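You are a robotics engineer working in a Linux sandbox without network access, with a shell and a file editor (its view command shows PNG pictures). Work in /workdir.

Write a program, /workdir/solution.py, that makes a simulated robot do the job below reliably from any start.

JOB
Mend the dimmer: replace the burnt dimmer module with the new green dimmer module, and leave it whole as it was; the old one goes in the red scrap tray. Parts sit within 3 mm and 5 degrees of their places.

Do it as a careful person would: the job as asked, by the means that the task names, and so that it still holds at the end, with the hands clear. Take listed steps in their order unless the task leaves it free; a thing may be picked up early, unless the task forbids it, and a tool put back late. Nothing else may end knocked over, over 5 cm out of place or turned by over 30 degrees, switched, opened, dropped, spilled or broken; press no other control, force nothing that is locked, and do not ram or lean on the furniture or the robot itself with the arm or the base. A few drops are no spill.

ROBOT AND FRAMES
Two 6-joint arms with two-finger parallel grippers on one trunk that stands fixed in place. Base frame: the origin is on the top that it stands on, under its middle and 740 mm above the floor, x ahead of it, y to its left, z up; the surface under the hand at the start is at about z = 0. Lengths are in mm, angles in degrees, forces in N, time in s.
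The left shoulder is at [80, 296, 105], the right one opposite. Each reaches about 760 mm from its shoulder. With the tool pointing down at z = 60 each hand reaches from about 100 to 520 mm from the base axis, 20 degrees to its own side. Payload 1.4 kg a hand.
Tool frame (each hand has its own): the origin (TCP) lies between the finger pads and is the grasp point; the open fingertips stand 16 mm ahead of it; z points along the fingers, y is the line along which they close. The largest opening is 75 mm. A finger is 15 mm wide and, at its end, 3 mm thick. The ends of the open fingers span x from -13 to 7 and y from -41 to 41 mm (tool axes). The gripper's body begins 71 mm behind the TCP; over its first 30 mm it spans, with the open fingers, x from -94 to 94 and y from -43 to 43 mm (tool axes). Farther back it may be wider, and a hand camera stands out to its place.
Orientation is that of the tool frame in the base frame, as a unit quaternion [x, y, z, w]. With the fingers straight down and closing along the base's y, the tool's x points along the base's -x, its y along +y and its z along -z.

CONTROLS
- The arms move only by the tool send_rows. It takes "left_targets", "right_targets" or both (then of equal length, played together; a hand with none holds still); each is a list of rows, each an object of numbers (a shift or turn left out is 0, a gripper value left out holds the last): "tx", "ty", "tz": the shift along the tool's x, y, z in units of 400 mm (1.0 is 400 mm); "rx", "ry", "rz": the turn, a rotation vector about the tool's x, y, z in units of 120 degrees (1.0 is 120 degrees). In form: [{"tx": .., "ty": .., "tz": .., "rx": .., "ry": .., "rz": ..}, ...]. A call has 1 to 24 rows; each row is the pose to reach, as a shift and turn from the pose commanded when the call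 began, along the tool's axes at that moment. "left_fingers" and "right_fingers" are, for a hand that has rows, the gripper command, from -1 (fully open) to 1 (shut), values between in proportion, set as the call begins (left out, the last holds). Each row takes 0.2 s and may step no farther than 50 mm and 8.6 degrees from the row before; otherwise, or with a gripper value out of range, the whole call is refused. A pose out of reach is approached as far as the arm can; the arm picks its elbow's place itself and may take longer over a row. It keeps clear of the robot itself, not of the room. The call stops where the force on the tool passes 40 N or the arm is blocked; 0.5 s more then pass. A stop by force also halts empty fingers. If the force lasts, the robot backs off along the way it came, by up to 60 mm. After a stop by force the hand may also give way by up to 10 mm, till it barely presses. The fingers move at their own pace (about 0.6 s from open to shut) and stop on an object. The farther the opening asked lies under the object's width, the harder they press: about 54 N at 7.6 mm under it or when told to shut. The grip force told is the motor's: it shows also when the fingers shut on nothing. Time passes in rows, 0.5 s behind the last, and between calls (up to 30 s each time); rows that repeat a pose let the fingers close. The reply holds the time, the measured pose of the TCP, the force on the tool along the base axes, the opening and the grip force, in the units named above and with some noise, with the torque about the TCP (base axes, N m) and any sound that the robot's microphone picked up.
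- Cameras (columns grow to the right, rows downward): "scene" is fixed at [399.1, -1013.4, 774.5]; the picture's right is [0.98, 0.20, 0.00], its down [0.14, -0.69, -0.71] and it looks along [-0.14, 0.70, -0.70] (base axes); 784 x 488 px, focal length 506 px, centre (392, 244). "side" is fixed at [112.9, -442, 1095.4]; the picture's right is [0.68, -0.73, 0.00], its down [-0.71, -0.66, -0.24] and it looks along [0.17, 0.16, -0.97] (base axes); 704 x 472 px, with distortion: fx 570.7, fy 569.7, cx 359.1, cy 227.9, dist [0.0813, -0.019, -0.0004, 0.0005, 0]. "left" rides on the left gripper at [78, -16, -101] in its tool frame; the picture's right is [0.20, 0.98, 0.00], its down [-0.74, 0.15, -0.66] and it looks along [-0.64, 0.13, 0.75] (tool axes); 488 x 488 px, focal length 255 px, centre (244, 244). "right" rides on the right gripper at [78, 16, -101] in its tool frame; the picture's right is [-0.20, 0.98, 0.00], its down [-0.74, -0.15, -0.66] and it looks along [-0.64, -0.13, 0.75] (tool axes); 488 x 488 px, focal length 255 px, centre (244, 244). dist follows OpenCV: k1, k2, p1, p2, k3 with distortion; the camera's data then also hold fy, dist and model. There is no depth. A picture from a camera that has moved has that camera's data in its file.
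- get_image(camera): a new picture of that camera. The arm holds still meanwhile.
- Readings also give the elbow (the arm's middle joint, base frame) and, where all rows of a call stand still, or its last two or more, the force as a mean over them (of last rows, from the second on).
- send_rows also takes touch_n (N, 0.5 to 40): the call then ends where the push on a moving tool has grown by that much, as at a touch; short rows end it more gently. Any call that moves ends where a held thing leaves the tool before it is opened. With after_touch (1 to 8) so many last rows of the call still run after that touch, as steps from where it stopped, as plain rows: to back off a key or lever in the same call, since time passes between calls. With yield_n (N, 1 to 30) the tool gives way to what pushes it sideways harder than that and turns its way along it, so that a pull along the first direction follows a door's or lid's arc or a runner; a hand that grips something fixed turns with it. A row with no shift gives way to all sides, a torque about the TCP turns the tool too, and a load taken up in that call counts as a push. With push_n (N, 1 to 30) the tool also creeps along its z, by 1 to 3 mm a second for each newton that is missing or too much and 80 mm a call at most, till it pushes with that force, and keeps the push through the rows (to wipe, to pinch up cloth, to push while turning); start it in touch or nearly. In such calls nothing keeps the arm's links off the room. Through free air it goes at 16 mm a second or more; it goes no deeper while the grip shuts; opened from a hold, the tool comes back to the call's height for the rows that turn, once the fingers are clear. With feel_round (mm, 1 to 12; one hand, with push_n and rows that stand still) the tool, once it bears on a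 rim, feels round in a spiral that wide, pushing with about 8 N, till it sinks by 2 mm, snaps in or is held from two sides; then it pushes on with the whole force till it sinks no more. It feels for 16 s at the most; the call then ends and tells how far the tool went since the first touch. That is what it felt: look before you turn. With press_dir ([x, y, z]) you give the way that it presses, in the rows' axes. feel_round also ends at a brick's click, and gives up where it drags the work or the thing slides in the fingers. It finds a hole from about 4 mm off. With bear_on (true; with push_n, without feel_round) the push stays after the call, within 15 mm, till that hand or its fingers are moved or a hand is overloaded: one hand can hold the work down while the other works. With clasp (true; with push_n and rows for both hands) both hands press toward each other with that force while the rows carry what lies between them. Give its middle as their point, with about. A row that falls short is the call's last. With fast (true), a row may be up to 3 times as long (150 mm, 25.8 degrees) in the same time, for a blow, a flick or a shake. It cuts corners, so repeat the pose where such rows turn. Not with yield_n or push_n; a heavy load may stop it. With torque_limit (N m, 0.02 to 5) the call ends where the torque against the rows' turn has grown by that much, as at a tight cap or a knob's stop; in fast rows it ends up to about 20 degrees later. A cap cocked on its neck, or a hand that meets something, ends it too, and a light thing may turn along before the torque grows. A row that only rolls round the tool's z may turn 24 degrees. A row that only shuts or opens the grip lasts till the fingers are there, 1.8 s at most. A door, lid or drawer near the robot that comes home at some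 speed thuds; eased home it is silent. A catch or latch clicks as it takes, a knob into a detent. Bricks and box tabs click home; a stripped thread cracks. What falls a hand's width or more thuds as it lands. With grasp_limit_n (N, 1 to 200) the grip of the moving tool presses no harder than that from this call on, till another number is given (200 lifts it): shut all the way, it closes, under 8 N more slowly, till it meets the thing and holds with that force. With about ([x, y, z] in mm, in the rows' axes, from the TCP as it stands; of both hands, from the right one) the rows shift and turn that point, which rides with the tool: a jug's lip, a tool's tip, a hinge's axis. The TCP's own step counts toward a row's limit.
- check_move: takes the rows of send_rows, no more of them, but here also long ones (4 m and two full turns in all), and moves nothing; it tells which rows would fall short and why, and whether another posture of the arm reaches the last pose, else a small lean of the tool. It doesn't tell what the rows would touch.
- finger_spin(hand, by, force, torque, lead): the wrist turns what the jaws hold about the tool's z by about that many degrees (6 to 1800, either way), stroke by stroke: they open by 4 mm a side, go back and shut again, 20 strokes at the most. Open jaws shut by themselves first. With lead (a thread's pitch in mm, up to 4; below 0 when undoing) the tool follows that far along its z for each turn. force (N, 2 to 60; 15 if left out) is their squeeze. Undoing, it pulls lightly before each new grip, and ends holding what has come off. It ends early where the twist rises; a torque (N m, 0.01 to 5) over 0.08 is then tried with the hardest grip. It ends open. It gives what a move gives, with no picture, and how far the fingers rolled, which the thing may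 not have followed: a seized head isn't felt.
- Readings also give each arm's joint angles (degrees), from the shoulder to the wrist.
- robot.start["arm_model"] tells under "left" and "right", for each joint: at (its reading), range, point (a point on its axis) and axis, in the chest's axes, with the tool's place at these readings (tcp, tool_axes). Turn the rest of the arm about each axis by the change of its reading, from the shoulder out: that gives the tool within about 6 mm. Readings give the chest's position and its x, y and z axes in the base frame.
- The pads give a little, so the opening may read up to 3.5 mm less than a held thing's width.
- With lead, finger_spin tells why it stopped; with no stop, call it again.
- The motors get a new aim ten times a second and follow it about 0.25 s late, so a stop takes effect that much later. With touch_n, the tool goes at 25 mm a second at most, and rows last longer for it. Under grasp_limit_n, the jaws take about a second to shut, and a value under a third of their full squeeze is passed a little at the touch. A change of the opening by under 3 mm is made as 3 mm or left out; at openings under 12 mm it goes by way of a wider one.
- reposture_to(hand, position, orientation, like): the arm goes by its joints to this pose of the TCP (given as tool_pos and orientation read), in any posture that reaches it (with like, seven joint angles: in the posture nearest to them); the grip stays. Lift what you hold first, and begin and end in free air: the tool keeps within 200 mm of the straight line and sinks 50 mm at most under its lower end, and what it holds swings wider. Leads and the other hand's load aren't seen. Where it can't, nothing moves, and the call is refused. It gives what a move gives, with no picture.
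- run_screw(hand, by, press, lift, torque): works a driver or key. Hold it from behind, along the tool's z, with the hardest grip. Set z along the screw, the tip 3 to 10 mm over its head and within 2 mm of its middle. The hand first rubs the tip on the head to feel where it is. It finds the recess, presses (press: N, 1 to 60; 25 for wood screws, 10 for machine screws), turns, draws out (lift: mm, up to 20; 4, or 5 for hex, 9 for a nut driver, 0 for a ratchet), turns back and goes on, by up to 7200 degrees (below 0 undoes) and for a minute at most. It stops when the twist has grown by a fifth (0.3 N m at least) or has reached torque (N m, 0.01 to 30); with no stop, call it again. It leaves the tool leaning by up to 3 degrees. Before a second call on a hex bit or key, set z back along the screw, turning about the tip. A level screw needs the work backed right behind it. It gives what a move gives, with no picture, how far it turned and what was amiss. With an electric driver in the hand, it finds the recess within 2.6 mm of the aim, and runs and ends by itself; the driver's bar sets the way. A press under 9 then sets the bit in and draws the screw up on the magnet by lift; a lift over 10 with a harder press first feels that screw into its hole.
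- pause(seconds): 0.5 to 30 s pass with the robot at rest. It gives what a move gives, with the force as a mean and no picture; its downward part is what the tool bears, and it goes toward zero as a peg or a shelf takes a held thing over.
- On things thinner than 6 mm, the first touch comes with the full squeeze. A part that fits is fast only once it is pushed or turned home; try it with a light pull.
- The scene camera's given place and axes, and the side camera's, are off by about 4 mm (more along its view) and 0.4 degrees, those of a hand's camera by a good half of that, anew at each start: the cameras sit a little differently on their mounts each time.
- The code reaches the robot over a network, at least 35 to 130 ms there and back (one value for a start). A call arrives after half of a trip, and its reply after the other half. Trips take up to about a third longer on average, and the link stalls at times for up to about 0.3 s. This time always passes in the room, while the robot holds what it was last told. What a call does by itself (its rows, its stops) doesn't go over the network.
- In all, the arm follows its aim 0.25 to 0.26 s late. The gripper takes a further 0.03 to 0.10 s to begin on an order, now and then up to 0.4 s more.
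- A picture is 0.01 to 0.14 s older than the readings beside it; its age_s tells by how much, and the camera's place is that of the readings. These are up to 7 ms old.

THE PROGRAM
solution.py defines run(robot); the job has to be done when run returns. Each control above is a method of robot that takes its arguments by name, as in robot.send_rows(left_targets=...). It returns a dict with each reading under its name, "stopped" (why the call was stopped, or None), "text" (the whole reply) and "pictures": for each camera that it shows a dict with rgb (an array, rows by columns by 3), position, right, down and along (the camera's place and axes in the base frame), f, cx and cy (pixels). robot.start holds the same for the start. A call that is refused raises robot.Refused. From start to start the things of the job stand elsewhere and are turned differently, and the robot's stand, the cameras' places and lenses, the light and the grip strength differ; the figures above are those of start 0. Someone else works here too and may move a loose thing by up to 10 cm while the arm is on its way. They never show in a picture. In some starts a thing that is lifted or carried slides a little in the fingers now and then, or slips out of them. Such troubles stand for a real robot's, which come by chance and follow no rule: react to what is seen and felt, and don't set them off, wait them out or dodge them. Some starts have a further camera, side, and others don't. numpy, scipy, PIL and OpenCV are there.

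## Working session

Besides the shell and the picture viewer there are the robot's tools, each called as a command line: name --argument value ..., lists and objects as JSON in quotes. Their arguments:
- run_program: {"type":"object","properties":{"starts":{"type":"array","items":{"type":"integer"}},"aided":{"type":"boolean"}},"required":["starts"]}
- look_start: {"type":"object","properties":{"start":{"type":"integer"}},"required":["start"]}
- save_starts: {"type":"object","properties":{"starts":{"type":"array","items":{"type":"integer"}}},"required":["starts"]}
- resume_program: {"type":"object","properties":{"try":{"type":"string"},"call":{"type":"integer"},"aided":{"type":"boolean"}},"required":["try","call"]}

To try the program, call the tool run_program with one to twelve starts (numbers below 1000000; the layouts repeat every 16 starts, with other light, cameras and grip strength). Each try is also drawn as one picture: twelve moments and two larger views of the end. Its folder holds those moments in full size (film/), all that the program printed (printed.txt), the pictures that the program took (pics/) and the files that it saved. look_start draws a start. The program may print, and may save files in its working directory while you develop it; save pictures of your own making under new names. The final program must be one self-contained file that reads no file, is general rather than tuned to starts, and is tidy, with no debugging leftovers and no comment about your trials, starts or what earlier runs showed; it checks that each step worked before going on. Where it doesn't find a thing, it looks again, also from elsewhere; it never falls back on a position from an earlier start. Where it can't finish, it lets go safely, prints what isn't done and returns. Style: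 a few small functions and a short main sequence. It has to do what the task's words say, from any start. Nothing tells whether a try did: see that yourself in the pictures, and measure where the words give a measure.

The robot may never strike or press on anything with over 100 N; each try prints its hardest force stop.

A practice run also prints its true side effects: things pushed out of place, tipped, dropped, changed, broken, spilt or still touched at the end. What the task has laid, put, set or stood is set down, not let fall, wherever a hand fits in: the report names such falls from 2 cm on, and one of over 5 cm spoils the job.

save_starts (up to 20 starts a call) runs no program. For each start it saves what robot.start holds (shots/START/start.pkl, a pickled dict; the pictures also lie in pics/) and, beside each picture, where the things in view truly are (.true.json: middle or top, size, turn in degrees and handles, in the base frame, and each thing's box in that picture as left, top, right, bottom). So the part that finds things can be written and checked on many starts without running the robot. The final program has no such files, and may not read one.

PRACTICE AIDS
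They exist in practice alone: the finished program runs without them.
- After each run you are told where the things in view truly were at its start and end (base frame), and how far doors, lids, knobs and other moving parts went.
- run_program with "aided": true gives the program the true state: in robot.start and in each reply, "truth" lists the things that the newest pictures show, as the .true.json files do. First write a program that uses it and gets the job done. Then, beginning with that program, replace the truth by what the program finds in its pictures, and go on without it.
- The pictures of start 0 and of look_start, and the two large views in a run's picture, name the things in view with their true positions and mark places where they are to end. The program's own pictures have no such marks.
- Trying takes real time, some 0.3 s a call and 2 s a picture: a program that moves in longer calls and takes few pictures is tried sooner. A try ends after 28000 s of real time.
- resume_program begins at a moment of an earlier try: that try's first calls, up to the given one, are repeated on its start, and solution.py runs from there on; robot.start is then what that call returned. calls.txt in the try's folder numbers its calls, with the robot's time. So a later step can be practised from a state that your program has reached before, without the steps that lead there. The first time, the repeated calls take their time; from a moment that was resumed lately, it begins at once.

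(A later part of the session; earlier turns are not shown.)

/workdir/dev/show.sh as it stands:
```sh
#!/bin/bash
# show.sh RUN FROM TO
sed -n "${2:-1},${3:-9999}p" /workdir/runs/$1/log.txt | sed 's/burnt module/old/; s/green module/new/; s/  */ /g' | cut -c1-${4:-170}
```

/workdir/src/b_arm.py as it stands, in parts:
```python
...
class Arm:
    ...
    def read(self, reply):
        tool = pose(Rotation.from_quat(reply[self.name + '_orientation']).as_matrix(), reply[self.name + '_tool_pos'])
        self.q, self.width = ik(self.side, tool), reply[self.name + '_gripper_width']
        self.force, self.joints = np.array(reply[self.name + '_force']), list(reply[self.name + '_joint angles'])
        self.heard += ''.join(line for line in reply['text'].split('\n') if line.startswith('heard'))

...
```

run_program --starts '[440,441,442,443,444,445,446,447,448,449]' --aided true

```text
start 440: the program ran to its end; ended at 295 s after 142 calls; force stops 1, the hardest at 40 N; side effects: none; picture: runs/067_start440/film.png
truly, at the start (base frame, mm): dimmer base middle [337.0, -217.0, 6.0], turned -112.0 degrees; green dimmer module middle [398.0, -437.0, 20.0], turned 120.0 degrees; dimmer cover middle [337.0, -217.0, 21.0], turned -112.0 degrees; dimmer knob middle [337.0, -217.0, 43.0], turned -112.0 degrees; red scrap tray top [183.0, 23.0, 4.0], turned -32.0 degrees; masking tape middle [359.0, 274.0, 13.0], turned 39.0 degrees; bench bin middle [246.0, 416.0, 30.0], turned -47.0 degrees; leaflet middle [567.0, -46.0, 133.0], turned -48.0 degrees; scrap tray middle [183.0, 23.0, 15.0], turned -32.0 degrees
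truly, at the end (base frame, mm): dimmer base middle [232.0, -147.0, 6.0], turned -149.0 degrees; green dimmer module middle [398.0, -437.0, 20.0], turned 120.0 degrees; dimmer cover middle [218.0, -164.0, 30.0], turned -153.0 degrees; dimmer knob middle [260.0, -267.0, 9.0], turned -149.0 degrees; red scrap tray top [183.0, 23.0, 4.0], turned -32.0 degrees; masking tape middle [359.0, 274.0, 13.0], turned 39.0 degrees; bench bin middle [246.0, 416.0, 30.0], turned -47.0 degrees; scrap tray middle [183.0, 23.0, 15.0], turned -32.0 degrees; bench bin middle [69.0, 593.0, 30.0], turned -43.0 degrees
L75 take the cover off | trouble: the right arm was stopped: stopped in row 1 (left hand): the force on the tool passed its limit at 40 N (the readings are
L111 put the burnt module in the tray | trouble: the dimmer is not to be seen
L126 put the burnt module in the tray | trouble: no clear way for the left arm
L131 put the burnt module in the tray | trouble: no clear way for the left arm
L136 put the burnt module in the tray | trouble: no clear way for the left arm
L141 put the burnt module in the tray | trouble: no clear way for the left arm
L146 put the burnt module in the tray | trouble: no clear way for the left arm
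L151 put the burnt module in the tray | trouble: no clear way for the left arm
L156 put the burnt module in the tray | trouble: no clear way for the left arm
L161 put the burnt module in the tray | trouble: no clear way for the right arm
L166 put the burnt module in the tray | trouble: no clear way for the left arm
L171 put the burnt module in the tray | trouble: no clear way for the left arm
L176 put the burnt module in the tray | trouble: no clear way for the left arm
L179 put the burnt module in the tray | not done: put the burnt module in the tray, fit the new module, fit the cover, fit the knob, put the dimmer back
calls 142 clock 295.2

start 441: the program ran to its end; ended at 1286 s after 555 calls; force stops 1, the hardest at 40 N; side effects: none; picture: runs/067_start441/film.png
truly, at the start (base frame, mm): dimmer base middle [207.0, -42.0, 6.0], turned -50.0 degrees; green dimmer module middle [289.0, -404.0, 20.0], turned -138.0 degrees; dimmer cover middle [207.0, -42.0, 21.0], turned -50.0 degrees; dimmer knob middle [207.0, -42.0, 43.0], turned -50.0 degrees; red scrap tray top [211.0, 200.0, 4.0], turned -125.0 degrees; scrap tray middle [211.0, 200.0, 15.0], turned -125.0 degrees; leaflet middle [495.0, -50.0, 133.0], turned -90.0 degrees; masking tape middle [648.0, 290.0, 13.0], turned -6.0 degrees; bench bin middle [668.0, 470.0, 30.0], turned -92.0 degrees; bench bin middle [668.0, -530.0, 30.0], turned -88.0 degrees
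truly, at the end (base frame, mm): dimmer base middle [205.0, -41.0, 6.0], turned -50.0 degrees; green dimmer module middle [289.0, -404.0, 20.0], turned -138.0 degrees; dimmer cover middle [205.0, -41.0, 21.0], turned -50.0 degrees; dimmer knob middle [352.0, -60.0, 16.0], turned 149.0 degrees; burnt dimmer module middle [205.0, -41.0, 24.0], turned -50.0 degrees; red scrap tray top [211.0, 200.0, 4.0], turned -125.0 degrees; scrap tray middle [211.0, 200.0, 15.0], turned -125.0 degrees
L43 take the knob off | trouble: FORCED DROP off knob [  1. -14.  -0.  11.  11.   2.]
L66 take the knob off | trouble: the knob is not to be seen
L166 take the knob off | trouble: the knob is nowhere to be seen
L195 take the knob off | trouble: the knob is not to be seen
L294 take the knob off | trouble: the knob is nowhere to be seen
L323 take the knob off | trouble: the knob is not to be seen
L422 take the knob off | trouble: the knob is nowhere to be seen
L444 take the knob off | trouble: the knob is not to be seen
L544 take the knob off | trouble: the knob is nowhere to be seen
L573 take the knob off | trouble: the knob is not to be seen
L672 take the knob off | trouble: the knob is nowhere to be seen
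L694 take the knob off | trouble: the knob is not to be seen
L697 take the knob off | not done: take the knob off, take the cover off, put the burnt module in the tray, fit the new module, fit the cover, fit the knob
calls 555 clock 1285.8

start 442: the program ran to its end; ended at 762 s after 371 calls; force stops 0; side effects: none; picture: runs/067_start442/film.png
truly, at the start (base frame, mm): dimmer base middle [400.0, -76.0, 6.0], turned -96.0 degrees; green dimmer module middle [235.0, -141.0, 20.0], turned -156.0 degrees; dimmer cover middle [400.0, -76.0, 21.0], turned -96.0 degrees; dimmer knob middle [400.0, -76.0, 43.0], turned -96.0 degrees; red scrap tray top [265.0, 319.0, 4.0], turned -66.0 degrees; scrap tray middle [265.0, 319.0, 15.0], turned -66.0 degrees; leaflet middle [579.0, -84.0, 133.0], turned -91.0 degrees; masking tape middle [698.0, 290.0, 13.0], turned -6.0 degrees; bench bin middle [718.0, 470.0, 30.0], turned -92.0 degrees; bench bin middle [718.0, -530.0, 30.0], turned -88.0 degrees
truly, at the end (base frame, mm): dimmer base middle [396.0, -80.0, 6.0], turned -95.0 degrees; green dimmer module middle [396.0, -79.0, 24.0], turned -95.0 degrees; dimmer cover middle [396.0, -80.0, 21.0], turned -95.0 degrees; dimmer knob middle [396.0, -80.0, 43.0], turned 173.0 degrees; burnt dimmer module middle [269.0, 320.0, 24.0], turned -65.0 degrees; red scrap tray top [265.0, 319.0, 4.0], turned -66.0 degrees; scrap tray middle [265.0, 319.0, 15.0], turned -66.0 degrees
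L60 take the knob off | trouble: FORCED DROP off knob [ 1.  1. -0. -5. -3. -3.]
L68 take the knob off | trouble: the knob has moved
L116 take the cover off | trouble: the left arm was stopped: stopped in row 7 (left hand): the held thing left the tool; the commanded pose is now the measu
L182 fit the new module | trouble: FORCED DROP on new module [-20.  -3.   0.  -9.  -2.  -2.]
L188 fit the new module | trouble: the new module is not clearly seen in the fingers
L194 fit the new module | trouble: the new module is not clearly seen in the fingers
L209 fit the new module | trouble: the new module has moved
L265 fit the cover | trouble: FORCED DROP on cover [  2. -12.  -0.  -9.  -2.  -5.]
L290 fit the cover | trouble: the cover is not to be seen
calls 371 clock 761.9

start 443: the program ran to its end; ended at 953 s after 464 calls; force stops 0; side effects: none; picture: runs/067_start443/film.png
truly, at the start (base frame, mm): dimmer base middle [372.0, -249.0, 6.0], turned -109.0 degrees; green dimmer module middle [484.0, -344.0, 20.0], turned 158.0 degrees; dimmer cover middle [372.0, -249.0, 21.0], turned -109.0 degrees; dimmer knob middle [372.0, -249.0, 43.0], turned -109.0 degrees; red scrap tray top [278.0, -85.0, 4.0], turned 33.0 degrees; masking tape middle [288.0, 416.0, 13.0], turned 39.0 degrees; scrap tray middle [278.0, -85.0, 15.0], turned 33.0 degrees; leaflet middle [506.0, 69.0, 133.0], turned -43.0 degrees
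truly, at the end (base frame, mm): dimmer base middle [383.0, -243.0, 6.0], turned -109.0 degrees; green dimmer module middle [383.0, -243.0, 24.0], turned -109.0 degrees; dimmer cover middle [383.0, -243.0, 21.0], turned -109.0 degrees; dimmer knob middle [383.0, -243.0, 43.0], turned -115.0 degrees; burnt dimmer module middle [265.0, -93.0, 24.0], turned -177.0 degrees; red scrap tray top [278.0, -85.0, 4.0], turned 33.0 degrees
L47 take the knob off | trouble: the left arm fell short
L96 take the knob off | trouble: FORCED DROP off knob [19. -8.  0.  9. -0. 10.]
L147 take the cover off | trouble: FORCED DROP off cover [10.  4. -0. -5. -2. 18.]
L176 take the cover off | trouble: the cover is not to be seen
L256 fit the new module | trouble: FORCED DROP on new module [ 7.  6.  0.  2.  5. -7.]
L262 fit the new module | trouble: the new module is not clearly seen in the fingers
L268 fit the new module | trouble: the new module is not clearly seen in the fingers
L302 fit the new module | trouble: the new module is not to be seen
calls 464 clock 953.4

start 444: the program ran to its end; ended at 1013 s after 438 calls; force stops 0; side effects: none; picture: runs/067_start444/film.png
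truly, at the start (base frame, mm): dimmer base middle [313.0, -82.0, 6.0], turned -32.0 degrees; green dimmer module middle [258.0, -452.0, 20.0], turned -61.0 degrees; dimmer cover middle [313.0, -82.0, 21.0], turned -32.0 degrees; dimmer knob middle [313.0, -82.0, 43.0], turned -32.0 degrees; red scrap tray top [344.0, 306.0, 4.0], turned -51.0 degrees; scrap tray middle [344.0, 306.0, 15.0], turned -51.0 degrees; masking tape middle [698.0, 290.0, 13.0], turned -6.0 degrees; leaflet middle [591.0, -30.0, 133.0], turned -104.0 degrees; bench bin middle [718.0, 470.0, 30.0], turned -92.0 degrees; bench bin middle [718.0, -530.0, 30.0], turned -88.0 degrees
truly, at the end (base frame, mm): dimmer base middle [308.0, -77.0, 6.0], turned -32.0 degrees; green dimmer module middle [308.0, -77.0, 24.0], turned 148.0 degrees; dimmer cover middle [295.0, -106.0, 30.0], turned -36.0 degrees; dimmer knob middle [270.0, -239.0, 9.0], turned -28.0 degrees; burnt dimmer module middle [351.0, 301.0, 24.0], turned -80.0 degrees; red scrap tray top [344.0, 306.0, 4.0], turned -51.0 degrees; leaflet middle [591.0, -30.0, 133.0], turned -104.0 degrees; scrap tray middle [344.0, 306.0, 15.0], turned -51.0 degrees
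stopped early
L28 take the knob off | trouble: the holding hand is not on the base's ear
L80 take the cover off | trouble: FORCED DROP off cover [-2. -0. -0.  1. -9. -7.]
L109 take the cover off | trouble: the cover is not to be seen
L179 fit the new module | trouble: the right arm was stopped: stopped in row 9 (right hand): the held thing left the tool; the commanded pose is now the mea
L244 fit the cover | trouble: FORCED DROP on cover [  3. -15.   0.  -2.  -2.  -7.]
L272 fit the cover | trouble: the cover is not to be seen
L306 fit the cover | trouble: the cover is not to be seen
L340 fit the cover | trouble: the cover is not to be seen
L374 fit the cover | trouble: the cover is not to be seen
L408 fit the cover | trouble: the cover is not to be seen
L442 fit the cover | trouble: the cover is not to be seen
L476 fit the cover | trouble: the cover is not to be seen
L510 fit the cover | trouble: the cover is not to be seen
L544 fit the cover | trouble: the cover is not to be seen
calls 438 clock 1012.9

start 445: the program ran to its end; ended at 746 s after 377 calls; force stops 0; side effects: none; picture: runs/067_start445/film.png
truly, at the start (base frame, mm): dimmer base middle [365.0, 284.0, 6.0], turned 24.0 degrees; green dimmer module middle [435.0, 413.0, 20.0], turned -78.0 degrees; dimmer cover middle [365.0, 284.0, 21.0], turned 24.0 degrees; dimmer knob middle [365.0, 284.0, 43.0], turned 24.0 degrees; red scrap tray top [134.0, 113.0, 4.0], turned 71.0 degrees; scrap tray middle [134.0, 113.0, 15.0], turned 71.0 degrees; leaflet middle [66.0, 574.0, 133.0], turned 42.0 degrees
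truly, at the end (base frame, mm): dimmer base middle [360.0, 284.0, 6.0], turned 22.0 degrees; green dimmer module middle [359.0, 284.0, 24.0], turned -158.0 degrees; dimmer cover middle [360.0, 284.0, 21.0], turned 22.0 degrees; dimmer knob middle [360.0, 284.0, 43.0], turned -9.0 degrees; burnt dimmer module middle [135.0, 115.0, 24.0], turned -49.0 degrees; red scrap tray top [134.0, 113.0, 4.0], turned 71.0 degrees; leaflet middle [66.0, 574.0, 133.0], turned 42.0 degrees
L60 take the knob off | trouble: FORCED DROP off knob [ -4.  -1.   0. -10.   5.   3.]
L71 take the knob off | trouble: the knob has moved
L118 take the cover off | trouble: FORCED DROP off cover [-4.  1.  0.  3.  1.  3.]
L144 take the cover off | trouble: the cover is not to be seen
L249 fit the cover | trouble: FORCED DROP on cover [16.  3. -0. -5. -6.  3.]
L274 fit the cover | trouble: the cover is not to be seen
calls 377 clock 745.9

start 446: the program ran to its end; ended at 599 s after 278 calls; force stops 0; side effects: dim cover is still touched; picture: runs/067_start446/film.png
truly, at the start (base frame, mm): dimmer base middle [220.0, 228.0, 6.0], turned -112.0 degrees; green dimmer module middle [408.0, 60.0, 20.0], turned 39.0 degrees; dimmer cover middle [220.0, 228.0, 21.0], turned -112.0 degrees; dimmer knob middle [220.0, 228.0, 43.0], turned -112.0 degrees; red scrap tray top [258.0, 492.0, 4.0], turned -80.0 degrees; leaflet middle [629.0, 170.0, 133.0], turned -78.0 degrees; scrap tray middle [258.0, 492.0, 15.0], turned -80.0 degrees; bench bin middle [718.0, -330.0, 30.0], turned -88.0 degrees; masking tape middle [698.0, 490.0, 13.0], turned -6.0 degrees
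truly, at the end (base frame, mm): dimmer base middle [298.0, 25.0, 6.0], turned -91.0 degrees; green dimmer module middle [503.0, 49.0, 20.0], turned 42.0 degrees; dimmer cover middle [313.0, 26.0, 27.0], turned -92.0 degrees; dimmer knob middle [360.0, 207.0, 9.0], turned -3.0 degrees; burnt dimmer module middle [297.0, 26.0, 24.0], turned -91.0 degrees; red scrap tray top [258.0, 492.0, 4.0], turned -80.0 degrees; leaflet middle [629.0, 170.0, 133.0], turned -78.0 degrees
stopped early
L56 take the knob off | trouble: FORCED DROP off knob [-7.  7. -0. -6. -5. -1.]
L79 take the knob off | trouble: the knob is not to be seen
L118 take the knob off | trouble: the knob is not to be seen
L179 take the cover off | trouble: FORCED DROP off cover [ 3.  3.  0. -5. -0. -6.]
L202 take the cover off | trouble: the cover is not to be seen
L223 take the cover off | trouble: the left arm cannot reach there
L235 take the cover off | trouble: the left arm cannot reach there
L247 take the cover off | trouble: the left arm cannot reach there
L257 take the cover off | trouble: the right arm cannot reach there
L269 take the cover off | trouble: the left arm cannot reach there
L281 take the cover off | trouble: the left arm cannot reach there
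L291 take the cover off | trouble: the right arm cannot reach there
L304 take the cover off | trouble: the left arm cannot reach there
L316 take the cover off | trouble: the left arm cannot reach there
calls 278 clock 599.3

start 447: the program ran to its end; ended at 998 s after 417 calls; force stops 0; side effects: none; picture: runs/067_start447/film.png
truly, at the start (base frame, mm): dimmer base middle [396.0, -173.0, 6.0], turned 14.0 degrees; green dimmer module middle [292.0, -252.0, 20.0], turned 173.0 degrees; dimmer cover middle [396.0, -173.0, 21.0], turned 14.0 degrees; dimmer knob middle [396.0, -173.0, 43.0], turned 14.0 degrees; red scrap tray top [200.0, 18.0, 4.0], turned -83.0 degrees; masking tape middle [359.0, 345.0, 13.0], turned 39.0 degrees; bench bin middle [246.0, 486.0, 30.0], turned -47.0 degrees; scrap tray middle [200.0, 18.0, 15.0], turned -83.0 degrees; leaflet middle [576.0, 16.0, 133.0], turned -57.0 degrees; bench bin middle [69.0, 663.0, 30.0], turned -43.0 degrees
truly, at the end (base frame, mm): dimmer base middle [301.0, -111.0, 6.0], turned 62.0 degrees; green dimmer module middle [301.0, -111.0, 24.0], turned -118.0 degrees; dimmer cover middle [270.0, 211.0, 13.0], turned 91.0 degrees; dimmer knob middle [422.0, -179.0, 9.0], turned 61.0 degrees; burnt dimmer module middle [198.0, 18.0, 24.0], turned 98.0 degrees; red scrap tray top [200.0, 19.0, 4.0], turned -82.0 degrees; masking tape middle [359.0, 345.0, 13.0], turned 39.0 degrees; scrap tray middle [200.0, 19.0, 15.0], turned -82.0 degrees; bench bin middle [246.0, 486.0, 30.0], turned -47.0 degrees; leaflet middle [576.0, 16.0, 133.0], turned -57.0 degrees
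stopped early
L74 take the cover off | trouble: FORCED DROP off cover [  7. -10.  -0.  -6.  -5.  -8.]
L103 take the cover off | trouble: the cover is not to be seen
L184 take the cover off | trouble: the cover is nowhere to be seen
L208 take the cover off | trouble: the cover has moved
L227 take the cover off | trouble: the cover does not lie as expected
L251 take the cover off | trouble: the cover does not lie as expected
L282 take the cover off | trouble: the cover does not lie as expected
L327 put the burnt module in the tray | trouble: FORCED DROP off burnt module [  2.  -5.   0.  -6.  -1. -10.]
L400 fit the cover | trouble: the cover does not lie as expected
L419 fit the cover | trouble: the cover does not lie as expected
L444 fit the cover | trouble: the cover does not lie as expected
L466 fit the cover | trouble: the cover does not lie as expected
L491 fit the cover | trouble: the cover does not lie as expected
L510 fit the cover | trouble: the cover does not lie as expected
calls 417 clock 998.3

start 448: the program ran to its end; ended at 1431 s after 562 calls; force stops 0; side effects: none; picture: runs/067_start448/film.png
truly, at the start (base frame, mm): dimmer base middle [454.0, -552.0, 6.0], turned -72.0 degrees; green dimmer module middle [275.0, -348.0, 20.0], turned -43.0 degrees; dimmer cover middle [454.0, -552.0, 21.0], turned -72.0 degrees; dimmer knob middle [454.0, -552.0, 43.0], turned -72.0 degrees; red scrap tray top [175.0, -8.0, 4.0], turned -15.0 degrees; masking tape middle [359.0, 274.0, 13.0], turned 39.0 degrees; bench bin middle [246.0, 416.0, 30.0], turned -47.0 degrees; scrap tray middle [175.0, -8.0, 15.0], turned -15.0 degrees; leaflet middle [530.0, -25.0, 133.0], turned -60.0 degrees; bench bin middle [69.0, 593.0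, 30.0], turned -43.0 degrees
truly, at the end (base frame, mm): dimmer base middle [244.0, -209.0, 6.0], turned -118.0 degrees; green dimmer module middle [275.0, -348.0, 20.0], turned -43.0 degrees; dimmer cover middle [425.0, -358.0, 13.0], turned -120.0 degrees; dimmer knob middle [362.0, -236.0, 9.0], turned 175.0 degrees; burnt dimmer module middle [257.0, -211.0, 30.0], turned -87.0 degrees; red scrap tray top [175.0, -8.0, 4.0], turned -15.0 degrees; scrap tray middle [175.0, -8.0, 15.0], turned -15.0 degrees; bench bin middle [246.0, 416.0, 30.0], turned -47.0 degrees; masking tape middle [359.0, 274.0, 13.0], turned 39.0 degrees; bench bin middle [69.0, 593.0, 30.0], turned -43.0 degrees; leaflet middle [530.0, -25.0, 133.0], turned -60.0 degrees
stopped early
L74 take the knob off | trouble: FORCED DROP off knob [ -3.   8.  -0. -16.  -6. -20.]
L85 take the knob off | trouble: the knob has moved
L155 put the burnt module in the tray | trouble: FORCED DROP off burnt module [10.  1.  0.  6.  2.  9.]
L175 put the burnt module in the tray | trouble: the burnt module is not to be seen
L256 put the burnt module in the tray | trouble: the burnt module is nowhere to be seen
L265 put the burnt module in the tray | trouble: the burnt module is not to be seen
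L346 put the burnt module in the tray | trouble: the burnt module is nowhere to be seen
L355 put the burnt module in the tray | trouble: the burnt module is not to be seen
L432 put the burnt module in the tray | trouble: the left arm was stopped: stopped in row 24 (left hand): the arm was blocked; the commanded pose is now the measured one
L441 put the burnt module in the tray | trouble: the burnt module is not to be seen
L523 put the burnt module in the tray | trouble: the burnt module is nowhere to be seen
L533 put the burnt module in the tray | trouble: the burnt module is not to be seen
L615 put the burnt module in the tray | trouble: the burnt module is nowhere to be seen
L624 put the burnt module in the tray | trouble: the burnt module is not to be seen
calls 562 clock 1431.0

start 449: the program ran to its end; ended at 746 s after 371 calls; force stops 0; side effects: none; picture: runs/067_start449/film.png
truly, at the start (base frame, mm): dimmer base middle [224.0, 183.0, 6.0], turned -127.0 degrees; green dimmer module middle [222.0, -40.0, 20.0], turned -120.0 degrees; dimmer cover middle [224.0, 183.0, 21.0], turned -127.0 degrees; dimmer knob middle [224.0, 183.0, 43.0], turned -127.0 degrees; red scrap tray top [123.0, 561.0, 4.0], turned -80.0 degrees; leaflet middle [496.0, 109.0, 133.0], turned -98.0 degrees; bench bin middle [668.0, -280.0, 30.0], turned -88.0 degrees; masking tape middle [648.0, 540.0, 13.0], turned -6.0 degrees; scrap tray middle [123.0, 561.0, 15.0], turned -80.0 degrees
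truly, at the end (base frame, mm): dimmer base middle [226.0, 188.0, 6.0], turned -126.0 degrees; green dimmer module middle [226.0, 188.0, 24.0], turned 54.0 degrees; dimmer cover middle [226.0, 188.0, 21.0], turned -125.0 degrees; dimmer knob middle [226.0, 188.0, 43.0], turned 44.0 degrees; burnt dimmer module middle [119.0, 563.0, 24.0], turned 160.0 degrees; red scrap tray top [123.0, 561.0, 4.0], turned -80.0 degrees; scrap tray middle [123.0, 561.0, 15.0], turned -80.0 degrees
L54 take the knob off | trouble: FORCED DROP off knob [ -3.  -1.   0. -10.  -6.   1.]
L69 take the knob off | trouble: the knob has moved
L80 take the knob off | trouble: the knob does not lie as expected
L139 take the cover off | trouble: FORCED DROP off cover [ 10. -12.  -0.   4.   8.  -7.]
L171 take the cover off | trouble: the cover does not lie as expected
L226 fit the new module | trouble: the new module has moved
L245 fit the new module | trouble: FORCED DROP on new module [14.  6.  0.  9. -7. -1.]
calls 371 clock 745.7
```

```bash
cd /workdir; dev/show.sh 067_start440 62 132 200
```

```text
 travel right spread 20 least 31.52 ends 31.52 high 0.0 
 spot dimmer 0.98 [ 241.46 -148.02 0.36 0.22 0.61 -149.78] [p8]
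 true: base [ 232 -147 6] y-149 t0 | new [ 398 -437 20] y120 t0 | cover [ 232 -147 21] y-149 t0 | knob [ 260 -267 9] y-149 t0 | old [ 232 -147 24] y-149 t0
 learn right 0.11 [-0.21 0.6 0.36 -0.39 0.27 0.09] [ 0.15 -0.43 0. -1.94 -0.89 0.38] 
 offset 0.96 [ -6.51 0.79 51.72 177.31 -0.01 -30.84] [ 0.1 -0.7 0.7] [p9]
 true: base [ 232 -147 6] y-149 t0 | new [ 398 -437 20] y120 t0 | cover [ 232 -147 21] y-149 t0 | knob [ 260 -267 9] y-149 t0 | old [ 232 -147 24] y-149 t0
 miss [-1.84 0.79 -0.7 0.03 -0.26 -0.01] 
take cover right 58.1 [ 0.16 0.42 1.14 -0.16 0.17 0.24] 
 !! 72 send_rows ['heard: pop'] None
 pull 8 [1.65 0.23 9.56] [-0.5 -0.7 -2.2] [ 0.4 -0.5 28.8] heard: pop 
 held cover 0.78 [14.39 -0.49 15.64] [-0.01 0.49 0.27 -0.07 -0.44 -0.15] 
 !! 76 send_rows [] stopped in row 1 (left hand): the force on the tool passed its limit at 40 N (the readings are from after the stop); the commanded pose is now the measured one
 stop [ 1.7 -1.9 0.4] [-0.22 7.81 5.12 -5.88 20.77 5.06] 
trouble: the right arm was stopped: stopped in row 1 (left hand): the force on the tool passed its limit at 40 N (the readings are from after the stop); the commanded pose is now the measured one
 at call 76
 true: base [ 232 -147 6] y-149 t0 | new [ 398 -437 20] y120 t0 | cover [ 218 -164 30] y-154 t10 | knob [ 260 -267 9] y-149 t0
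 travel right spread 0 least 20.8 ends 27.86 high 157.73 
 travel left spread 20 least 28.79 ends 28.79 high 0.0 
park cover 68.02 24.32 [ 210. -510. 0. 0. 0. 120.] 
 travel right spread 20 least 29.24 ends 29.24 high 160.13 
 lower [2.29 2.62 3.03] [-0.5 -0.6 0.4] 
 lower [ 1.89 2.99 -0.77] [-0.1 0.4 4.2] 
 lower [ 1.79 2.89 -1.06] [-0.4 1.2 9.3] 
STEP put the old in the tray call 94 t 192.5
choose old [(-146, 'left'), (-83, 'left'), (-87, 'left'), (-57, 'left'), (-81, 'left'), (63, 'right'), (56, 'right'), (6, 'right'), (-58, 'right')] 
 travel right spread 20 least 27.94 ends 31.69 high 0.0 
 spot dimmer 0.51 [ 239.03 -149.23 2.47 -2.39 2.42 -149.59] [p10]
 true: base [ 232 -147 6] y-149 t0 | new [ 398 -437 20] y120 t0 | cover [ 218 -164 30] y-153 t10 | knob [ 260 -267 9] y-149 t0 | old [ 232 -147 24] y-149 t0
 travel right spread 20 least 29.96 ends 29.96 high 0.0 
 spot dimmer 0.54 [ 224.56 -169.23 36.63 12.4 0.06 -153.47] [p11]
 true: base [ 232 -147 6] y-149 t0 | new [ 398 -437 20] y120 t0 | cover [ 218 -164 30] y-153 t10 | knob [ 260 -267 9] y-149 t0 | old [ 232 -147 24] y-149 t0
 travel right spread 20 least 31.69 ends 31.69 high 0.0 
 spot dimmer 0.44 [ 251.4 -176.02 9.25 -3.96 -7.64 -163.27] [p12]
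 true: base [ 232 -147 6] y-149 t0 | new [ 398 -437 20] y120 t0 | cover [ 218 -164 30] y-153 t10 | knob [ 260 -267 9] y-149 t0 | old [ 232 -147 24] y-149 t0
 travel right spread 20 least 31.32 ends 31.32 high 0.0 
 spot dimmer 0.68 [ 240.35 -149.65 2.72 -1.33 2.15 -149.62] [p13]
 true: base [ 232 -147 6] y-149 t0 | new [ 398 -437 20] y120 t0 | cover [ 218 -164 30] y-153 t10 | knob [ 260 -267 9] y-149 t0
 travel right spread 20 least 30.96 ends 30.96 high 0.0 
 spot dimmer 0.56 [ 220.39 -169.65 33.37 8.69 2.49 -153.58] [p14]
 true: base [ 232 -147 6] y-149 t0 | new [ 398 -437 20] y120 t0 | cover [ 218 -164 30] y-153 t10 | knob [ 260 -267 9] y-149 t0 | old [ 232 -147 24] y-149 t0
 travel right spread 20 least 36.77 ends 36.77 high 0.0 
 spot dimmer 0.44 [ 250.32 -148.76 -12.17 -2.26 -1.54 -150.06] [p15]
 true: base [ 232 -147 6] y-149 t0 | new [ 398 -437 20] y120 t0 | cover [ 218 -164 30] y-153 t10 | knob [ 260 -267 9] y-149 t0 | old [ 232 -147 24] y-149 t0
 travel right spread 20 least 38.18 ends 38.18 high 0.0 
 spot dimmer 0.68 [ 239.9 -150.06 2.86 -0.98 1.23 -149.95] [p16]
 true: base [ 232 -147 6] y-149 t0 | new [ 398 -437 20] y120 t0 | cover [ 218 -164 30] y-153 t10 | knob [ 260 -267 9] y-149 t0
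 travel right spread 20 least 31.22 ends 31.22 high 0.0 
 spot dimmer 0.54 [ 238.85 -151.02 7.96 2.54 4.69 -149.6 ] [p17]
 true: base [ 232 -147 6] y-149 t0 | new [ 398 -437 20] y120 t0 | cover [ 218 -164 30] y-153 t10 | knob [ 260 -267 9] y-149 t0 | old [ 232 -147 24] y-149 t0
trouble: the dimmer is not to be seen
 at call 111
 true: base [ 232 -147 6] y-149 t0 | new [ 398 -437 20] y120 t0 | cover [ 218 -164 30] y-153 t10 | knob [ 260 -267 9] y-149 t0 | old [ 232 -147 24] y-149 t0
 travel right spread 20 least 31.2 ends 31.2 high 0.0 
 spot dimmer 0.55 [ 251.4 -157.86 -0.77 -4.1 -5. -154.62] [p18]
 true: base [ 232 -147 6] y-149 t0 | new [ 398 -437 20] y120 t0 | cover [ 218 -164 30] y-153 t10 | knob [ 260 -267 9] y-149 t0 | old [ 232 -147 24] y-149 t0
 travel right spread 20 least 32.94 ends 32.94 high 0.0 
 spot dimmer 0.4 [ 271.7 -167.02 -14.05 4.03 -0.29 -156.54] [p19]
 true: base [ 232 -147 6] y-149 t0 | new [ 398 -437 20] y120 t0 | cover [ 218 -164 30] y-153 t10 | knob [ 260 -267 9] y-149 t0 | old [ 232 -147 24] y-149 t0
 travel right spread 20 least 32.65 ends 32.65 high 0.0 
 spot dimmer 0.77 [ 431.11 93.48 -8.59 -3.79 8.61 -122.04] [p20]
 true: base [ 232 -147 6] y-149 t0 | new [ 398 -437 20] y120 t0 | cover [ 218 -164 30] y-153 t10 | knob [ 260 -267 9] y-149 t0
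choose old [(60, 'left'), (54, 'left'), (21, 'left'), (49, 'left'), (-37, 'left'), (22, 'left'), (-48, 'left'), (-18, 'right'), (51, 'right'), (38, 'right')] 
 travel right spread 20 least 29.48 ends 29.48 high 0.0 
 travel left spread 0 least -74.12 ends -30 high 0.0 
trouble: no clear way for the left arm
 at call 121
 true: base [ 232 -147 6] y-149 t0 | new [ 398 -437 20] y120 t0 | cover [ 218 -164 30] y-153 t10 | knob [ 260 -267 9] y-149 t0
choose old [(68, 'left'), (63, 'left'), (32, 'left'), (63, 'left'), (-30, 'left'), (25, 'left'), (-39, 'left'), (-7, 'right'), (62, 'right'), (39, 'right')] 
 travel left spread 0 least -74.12 ends -30 high 0.0 
trouble: no clear way for the left arm
 at call 123
```

```bash
cd /workdir; dev/show.sh 067_start441 43 90 200 | grep -v travel | awk '!/true:/ || NR%9==0'; echo; dev/show.sh 067_start444 244 310 200 | grep -v travel | awk '!/true:/ || NR%9==0'
```

```text
trouble: FORCED DROP off knob [ 1. -14. -0. 11. 11. 2.]
 at call 42
choose knob [(62, 'left'), (43, 'left'), (28, 'left'), (-19, 'left'), (60, 'right'), (60, 'right'), (40, 'right'), (34, 'right'), (25, 'right'), (-22, 'right')] 
 spot knob 0.27 [ 151.8 -8.55 -26.36 0.47 -0.86 -175.07] [p6]
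 spot knob 0.25 [153.69 -6.32 -6.15 0.09 -0.1 133.9 ] [p7]
 spot knob 0.39 [364.94 -62.2 -2.09 -1.59 0.02 133.89] [p8]
 spot knob 0.29 [155.24 -8.38 -5.31 0.31 -0.09 114.15] [p9]
 spot knob 0.49 [363.38 -59.88 -1.36 0.44 -0.1 133.9 ] [p10]
 spot knob 0.41 [372.04 -64.56 -3.6 0.08 0.01 133.9 ] [p11]
trouble: the knob is not to be seen
 at call 63
choose knob [(30, 'left'), (16, 'left'), (-8, 'left'), (-54, 'left'), (21, 'right'), (21, 'right'), (15, 'right'), (10, 'right'), (-4, 'right'), (-55, 'right')] 
any way 0.33 [175.02 9.14 -0.2 -43.52 31.71 -34.69] [-0.24 -0.76 0.6 ] [p12]
 spot knob 0.57 [367.66 -55.49 0.18 0.19 -0.06 133.9 ] [p13]
 spot knob 0.45 [391.83 -84.33 -30.49 0.1 0.05 133.9 ] [p14]
 spot knob 0 [ 155.75 -133.37 0. 0. 0. 133.9 ] [p15]
 spot knob 0.64 [360.26 -47.74 -11.11 -0.05 -0.24 131.4 ] [p16]

trouble: FORCED DROP on cover [ 3. -15. 0. -2. -2. -7.]
 at call 231
choose cover [(-139, 'left'), (40, 'left'), (25, 'left'), (-16, 'left'), (63, 'right'), (63, 'right'), (43, 'right'), (43, 'right'), (28, 'right'), (-44, 'right'), (-13, 'right')] 
 spot cover 0.57 [289.34 -67.81 -15.19 0.67 -4.09 -32.39] [p45]
 spot cover 0.58 [ 292.16 -106.74 15.22 0.15 0.02 -36.12] [p46]
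 spot cover 0.48 [280.06 -71.22 -27.95 0.95 3.81 -31.81] [p47]
 spot cover 0.38 [ 336.2 -122.04 -37.25 2.16 -0.93 -122.19] [p48]
 spot cover 0.61 [ 290.77 -106.15 13.94 -1.2 0.87 -35.74] [p49]
 spot cover 0.51 [284. -68.96 -13.27 0.8 2.8 -31.75] [p50]
 spot cover 0.39 [ 336.82 -123.49 -44.65 -0.56 -1.28 -122.26] [p51]
 true: base [308 -77 6] y-32 t0 | new [308 -77 24] y148 t0 | cover [ 295 -106 30] y-36 t48 | knob [ 270 -239 9] y-28 t0 | old [351 301 24] y-80 t0
 spot cover 0.44 [ 312.64 -121.92 -13.62 0.1 0.88 -35.87] [p52]
trouble: the cover is not to be seen
 at call 249
choose cover [(-128, 'left'), (6, 'left'), (-11, 'left'), (-46, 'left'), (25, 'right'), (29, 'right'), (4, 'right'), (17, 'right'), (-8, 'right'), (-39, 'right'), (-40, 'right')] 
any way 0.78 [296.83 -99.18 21.63 44.67 -13.94 -33.73] [-0.01 0.72 0.69] [p53]
choose cover [(-137, 'left'), (52, 'left'), (39, 'left'), (-1, 'left'), (69, 'right'), (76, 'right'), (51, 'right'), (51, 'right'), (35, 'right'), (-8, 'right')] 
 spot cover 0.77 [297.2 -99.2 21.21 45.27 -14.25 -33.61] [p54]
 spot cover 0.84 [297.55 -99.74 20.58 44.43 -13.94 -33.98] [p55]
 spot cover 0.8 [ 297.79 -100.56 20.85 45.45 -14.31 -34.15] [p56]
 spot cover 0.76 [296.87 -97.64 21.36 44.32 -14.41 -33.7 ] [p57]
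 spot cover 0.8 [ 298. -100.81 21.84 44.54 -14. -34.02] [p58]
 spot cover 0.76 [ 298.05 -101.37 21.81 44.9 -14.19 -34.11] [p59]
 spot cover 0.8 [297.09 -99.12 22.57 45.05 -14.51 -33.69] [p60]
 spot cover 0.79 [ 299.16 -101.79 20.82 45.3 -13.85 -34.17] [p61]
trouble: the cover is not to be seen
 at call 272
choose cover [(-119, 'left'), (16, 'left'), (-6, 'left'), (-51, 'left'), (31, 'right'), (26, 'right'), (11, 'right'), (27, 'right'), (12, 'right'), (-48, 'right')] 
```

```bash
cd /workdir; ls runs/067_start440 runs/067_start440/pics | head -80 | tr '\n' ' '; sed -n 70,82p runs/067_start440/calls.txt; python - <<'E'
import json,glob
for f in sorted(glob.glob('/workdir/runs/067_start440/pics/*.json')):
    if 'true' in f: continue
    print(f.split('/')[-1], end=' ')
E
```

```text
runs/067_start440: calls.txt film film.png log.txt p0.pkl p1.pkl p10.pkl p11.pkl p12.pkl p13.pkl p14.pkl p15.pkl p16.pkl p17.pkl p18.pkl p19.pkl p2.pkl p20.pkl p3.pkl p4.pkl p5.pkl p6.pkl p7.pkl p8.pkl p9.pkl pics printed.txt solution.py state111.txt state121.txt state123.txt state125.txt state127.txt state129.txt state131.txt state133.txt state135.txt state137.txt state139.txt state141.txt state2.txt state63.txt state76.txt state8.txt state94.txt  runs/067_start440/pics: 000_left.json 000_left.png 000_right.json 000_right.png 000_scene.json 000_scene.png 000_side.json 000_side.png 009_scene.json 009_scene.png 010_side.json 010_side.png 014_right.json 014_right.png 017_right.json 017_right.png 019_right.json 019_right.png 026_right.json 026_right.png 044_left.json 044_left.png 046_left.json 046_left.png 055_left.json 055_left.png 059_right.json 059_right.png 062_right.json 062_right.png 071_right.json 071_right.png 70 144.4 s send_rows
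71 146.2 s send_rows
72 147.6 s send_rows
73 149.8 s send_rows
74 149.9 s get_image
75 151.7 s send_rows
76 152.7 s send_rows
77 154.5 s send_rows
78 155.3 s reposture_to
79 162.1 s send_rows
80 164.1 s send_rows
81 165.2 s send_rows
82 167.0 s send_rows
000_left.json 000_right.json 000_scene.json 000_side.json 009_scene.json 010_side.json 014_right.json 017_right.json 019_right.json 026_right.json 044_left.json 046_left.json 055_left.json 059_right.json 062_right.json 071_right.json 085_right.json 088_right.json 095_right.json 122_right.json 124_right.json 127_right.json 129_right.json 131_right.json 134_right.json 136_right.json 138_right.json 143_right.json 145_right.json 147_right.json 
```

View /workdir/runs/067_start440/film.png

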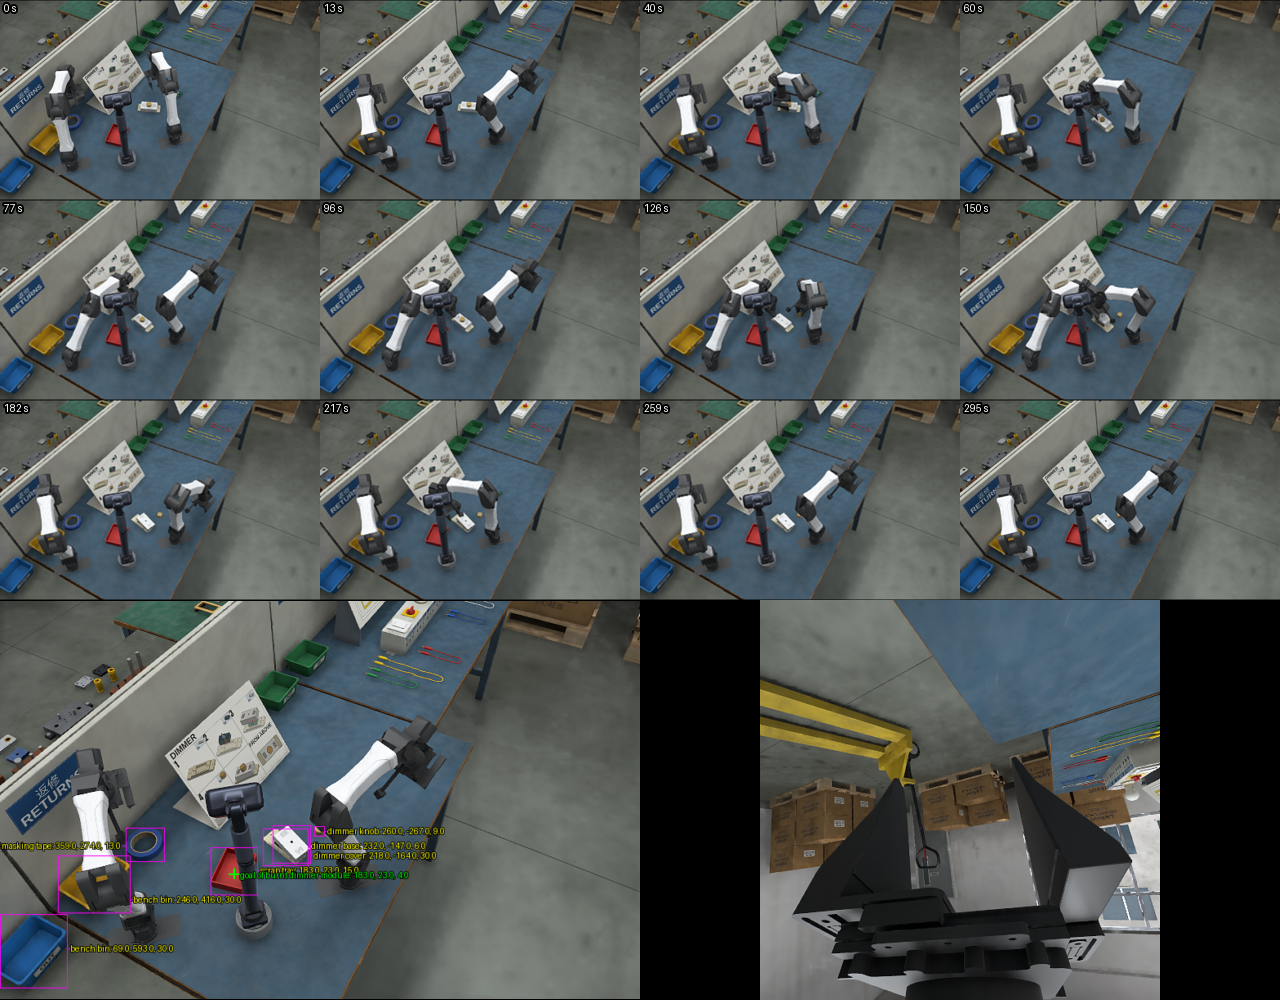

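```bash
cd /workdir; cat dev/st.py | head -20; python - <<'E'
import pickle,zlib,base64
for n in (63,76,94):
    s=pickle.loads(zlib.decompress(base64.b64decode(open(f'/workdir/runs/067_start440/state{n}.txt').read())))
    print(n,[(a['name'],a['width'],a['load'],a['force']) for a in s['arms']])
E
```

```text
exec(open('/workdir/dev/lib.py').read())
exec(open("/workdir/dev/log.py").read().split("_init, _attempt, main")[0])
def state(run,call):
    s=_pk.loads(_zl.decompress(_b64.b64decode(open(glob.glob(f'/workdir/runs/{run}*/state{call}.txt')[0]).read())))
    class R:
        class Refused(Exception): pass
        start=pickle.load(open('/workdir/shots/0/start.pkl','rb'))
        def reposture_to(s,**k): return s.start
    j=Job(R()); restore(j,s); return j
63 [('left', 0.0, None, array([ 0.1, -0.8, 27.8])), ('right', 49.0, None, array([-0.3, -0.6, -2. ]))]
76 [('left', 0.0, None, array([ 1.7, -1.9,  0.4])), ('right', 75.0, ('@thing', 'cover'), array([ 0.2, -0.1,  0. ]))]
94 [('left', 0.0, None, array([0.8, 1.1, 0.8])), ('right', 75.0, None, array([ 0. , -0.3, -1.1]))]
```

```bash
cd /workdir; dev/show.sh 067_start446 200 236 200 | grep -v travel | awk '!/true:/ || NR%7==0'; echo; dev/show.sh 067_start447 100 108 200| grep -v travel ; dev/show.sh 067_start447 184 232 200 | grep -v travel | awk '!/true:/ || NR%7==0';  dev/show.sh 067_start447 380 402 200 | grep -v travel | awk '!/true:/ || NR%5==0'; echo;  dev/show.sh 067_start448 155 182 200 | grep -v travel | awk '!/true:/ || NR%5==0'; dev/show.sh 067_start448 424 433 200
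```

```text
 spot cover 0.49 [301.17 42.02 -4.15 1.5 1.66 -90.75] [p38]
trouble: the cover is not to be seen
 at call 200
choose cover [(42, 'left'), (11, 'left'), (3, 'left'), (-58, 'left'), (38, 'right'), (9, 'right'), (4, 'right'), (-38, 'right')] 
any way 0.78 [307.98 21.98 16.15 -14.11 17.93 -85.67] [-0.05 -0.35 0.94] [p39]
choose cover [(66, 'left'), (57, 'left'), (20, 'left'), (-36, 'left'), (52, 'right'), (43, 'right'), (39, 'right'), (-5, 'right')] 
 spot cover 0.75 [307.59 20.47 16.49 -14.15 17.34 -85.78] [p40]
 spot cover 0.78 [305.55 19.33 18.43 -13.68 16.84 -86.19] [p41]
 learn left 200.09 [ 2.53 -2.56 18.43 -19.52 2.5 0.12] [-0.35 0.43 0. 0.28 1.48 -1.25] 
 offset 0.96 [ 18.69 16.68 43.71 2. 175.41 6.24] [ 2.4 -2.6 1.2] [p42]
 miss [ 18.11 -16.92 -3.92 4.07 4.46 -1.3 ] 
trouble: the left arm cannot reach there
 at call 216
choose cover [(92, 'left'), (66, 'left'), (37, 'left'), (-42, 'left'), (65, 'right'), (66, 'right'), (27, 'right'), (0, 'right')] 
 spot cover 0.77 [306.56 20.28 16.37 -13.92 17.19 -87.06] [p43]
 learn left 198.01 [ 2.38 0.18 16.37 -19.87 2.46 -0.17] [-0.35 0.43 0. 0.28 1.48 -1.25] 
 offset 0.96 [ 20.26 19.66 43.98 1.16 175.02 7.18] [ 1.8 -2.8 1.8] [p44]
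 miss [ 19.78 -19.71 -4.33 4.69 4.83 -0.76] 
trouble: the left arm cannot reach there
 at call 223

 spot cover 0.66 [ 298.83 -130.05 -23.11 -0.28 -0.31 -119.96] [p17]
 true: base [ 304 -119 6] y61 t0 | new [ 292 -252 20] y173 t0 | cover [234 -98 19] y38 t172 | knob [ 422 -179 9] y61 t0 | old [ 304 -119 24] y61 t0
trouble: the cover is not to be seen
 at call 100
 true: base [ 304 -119 6] y61 t0 | new [ 292 -252 20] y173 t0 | cover [234 -98 19] y38 t172 | knob [ 422 -179 9] y61 t0 | old [ 304 -119 24] y61 t0
choose cover [(-135, 'left'), (30, 'left'), (15, 'left'), (-15, 'left'), (-61, 'left'), (28, 'right'), (6, 'right'), (-4, 'right'), (-47, 'right')] 
trouble: the cover is nowhere to be seen
 at call 169
choose cover [(-127, 'left'), (46, 'left'), (65, 'left'), (42, 'left'), (-17, 'left'), (89, 'right'), (52, 'right'), (36, 'right'), (14, 'right')] 
 spot cover 0.69 [ 229.35 -96.9 7.52 4.98 0.52 -142.77] [p40]
 spot cover 0.66 [ 290.23 -136.01 -17.33 3.11 2.57 -119.87] [p41]
 spot cover 0.64 [ 228.37 -92.82 0.11 3.66 -0.68 -142.57] [p42]
 spot cover 0.71 [ 311.75 -99.7 -27.41 1.6 0.88 -119.41] [p43]
 spot cover 0.7 [ 291.24 -137.7 -14.93 4.29 -2.13 -119.83] [p44]
 true: base [ 304 -119 6] y61 t0 | new [ 292 -252 20] y173 t0 | cover [234 -98 19] y38 t172 | knob [ 422 -179 9] y61 t0 | old [ 304 -119 24] y61 t0
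 spot cover 0.75 [ 229.28 -97.12 9.87 5.48 -9.29 -142.78] [p45]
 learn right 87.96 [ 13.22 -54.42 9.87 8.21 0.52 -16.92] [ 0.51 0.45 0. 1.13 -1.06 -0.3 ] 
trouble: the cover has moved
 at call 183
choose cover [(-38, 'left'), (-25, 'left'), (0, 'left'), (-43, 'left'), (-44, 'left'), (-143, 'left'), (-90, 'left'), (8, 'right'), (-22, 'right'), (-20, 'right'), (-80, 'right')] 
 spot cover 0.69 [ 225.15 -102.68 9.26 8.56 -6.97 -142.93] [p46]
 spot cover 0.72 [ 231.2 -98.76 8.3 7.24 -7.64 -142.89] [p47]
 spot cover 0.77 [ 234.07 -102.53 -2.31 6.98 -6.78 -142.68] [p48]
 learn right 26.85 [-0.56 7.2 -2.31 6.57 3.39 0.04] [ 0.51 0.45 0. 1.13 -1.06 -0.3 ] 
 offset 0.41 [ 3.47 4.31 46.57 179.65 -1.33 0.99] [ 1. -0.1 4.4] [p49]
 spot cover 0.51 [ 231.5 -96.12 1.09 9.83 -5.99 -140.72] [p50]
trouble: the cover does not lie as expected
 at call 192
 true: base [ 304 -119 6] y61 t0 | new [ 292 -252 20] y173 t0 | cover [233 -96 20] y37 t165 | knob [ 422 -179 9] y61 t0 | old [ 304 -119 24] y61 t0
choose cover [(-16, 'left'), (-74, 'left'), (-24, 'left'), (-37, 'left'), (-88, 'left'), (-121, 'left'), (-108, 'left'), (-24, 'right'), (-46, 'right'), (-66, 'right'), (-140, 'right')] 
 held new module 0.92 [-1.1 -0.13 26.79] [ 0.34 0.19 -0.05 0.42 -0.43 0.2 ] 
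 offset 1.0 [ -0. -0.52 4.74 -0.03 -0.25 -179.97] [0.4 0.1 4.9] [p82]
 spot dimmer 0.96 [ 296.9 -112.05 -1.65 -0.77 0.74 -119.84] [p83]
 true: base [ 301 -111 6] y62 t0 | new [ 301 -111 24] y-118 t0 | cover [270 211 13] y90 t180 | knob [ 422 -179 9] y61 t0 | old [198 18 24] y98 t0
 learn right 0.42 [ 0.19 -0.85 -1.65 -0.85 -0.25 0.07] [-0.12 0.7 0. 0.73 -1.17 -0.01] 
check new module 0.87 [-0.54 -0.31 -0.61 -1.03 0.4 0.13] [p84]
STEP fit the cover call 329 t 753.4
choose cover [(20, 'left'), (47, 'left'), (40, 'left'), (25, 'left'), (-16, 'left'), (16, 'right'), (-89, 'right')] 
 spot cover 0.77 [261.94 209.98 0.85 -1.5 1.1 -91.78] [p85]
 learn left 0.86 [-0.29 -5.15 0.85 -1.64 -0.27 -0.76] [-0.37 0.48 0. 0.37 1.27 -0.77] 
 offset 0.7 [ -2.08 -1.58 42.63 179.24 -0.32 -0.81] [0.1 0.2 0.8] [p86]
 true: base [ 301 -111 6] y62 t0 | new [ 301 -111 24] y-118 t0 | cover [270 211 13] y90 t180 | knob [ 422 -179 9] y61 t0 | old [198 18 24] y98 t0
 spot cover 0.7 [267.37 210.69 0.1 -0.52 0.63 -91.18] [p87]
trouble: the cover does not lie as expected
 at call 336
 true: base [ 301 -111 6] y62 t0 | new [ 301 -111 24] y-118 t0 | cover [270 211 13] y90 t180 | knob [ 422 -179 9] y61 t0 | old [198 18 24] y98 t0

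trouble: FORCED DROP off old [10. 1. 0. 6. 2. 9.]
 at call 173
 held old 0.24 [ 9.57 -1.27 23.65] [10.17 1.11 4.68 0.17 -8.13 -2.21] [p25]
 true: base [ 244 -209 6] y-118 t0 | new [ 275 -348 20] y-43 t0 | cover [ 425 -358 13] y-120 t0 | knob [ 362 -236 9] y175 t0 | old [ 257 -211 30] y-87 t79
 spot scrap tray 1.0 [169.27 -11.39 4.31 -1.92 1.5 -16.01] [p26]
 learn right 3.44 [-2.08 1.17 4.31 -2.1 1.22 -0.19] [ 1.07 -0.27 0. 0.04 -2.24 -1.42] 
 lower [-0.13 -0.32 2.61] [ 0. -0.9 0.4] 
 lower [-0.41 -1. -3.4 ] [-0.2 1. 1.4] 
 lower [ 0.2 -0.26 -8.68] [0.3 0.1 0.9] 
 lower [ -0.2 -0.57 -11.8 ] [0.3 0.2 6.5] 
 lower [ -0.19 -0.45 -12.19] [ 0.8 -0.2 9. ] 
 spot scrap tray 0.93 [173.06 -8.12 3.46 0.28 1.95 -16.52] [p27]
 true: base [ 244 -209 6] y-118 t0 | new [ 275 -348 20] y-43 t0 | cover [ 425 -358 13] y-120 t0 | knob [ 362 -236 9] y175 t0 | old [ 257 -211 30] y-87 t79
 learn right 2.23 [ 0.84 0.49 3.46 0. 1.96 -0.49] [ 1.31 -0.18 0. -0.13 -2.77 -1.23] 
tray 0.0 1.0 
trouble: the old is not to be seen
 at call 189
 true: base [ 244 -209 6] y-118 t0 | new [ 275 -348 20] y-43 t0 | cover [ 425 -358 13] y-120 t0 | knob [ 362 -236 9] y175 t0 | old [ 257 -211 30] y-87 t79
choose old [(31, 'left'), (-82, 'left'), (27, 'right'), (27, 'right'), (26, 'right'), (-31, 'right'), (24, 'right')] 
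 true: base [ 244 -209 6] y-118 t0 | new [ 275 -348 20] y-43 t0 | cover [ 425 -358 13] y-120 t0 | knob [ 362 -236 9] y175 t0
 travel right spread 20 least 34.86 ends 35.62 high 0.0 
 spot old 0.37 [ 196.56 -677.41 -2.44 -1.03 -0.57 133.84] [p90]
 true: base [ 244 -209 6] y-118 t0 | new [ 275 -348 20] y-43 t0 | cover [ 425 -358 13] y-120 t0 | knob [ 362 -236 9] y175 t0
 travel right spread 20 least 29.64 ends 29.64 high 0.0 
 travel left spread 20 least 22.19 ends 22.19 high 0.0 
 !! 401 send_rows [] stopped in row 24 (left hand): the arm was blocked; the commanded pose is now the measured one
 stop [ 0. 0.3 -0.1] [ 0. 0.74 -0.79 0.34 0.46 -0.36] 
trouble: the left arm was stopped: stopped in row 24 (left hand): the arm was blocked; the commanded pose is now the measured one
 at call 401
```

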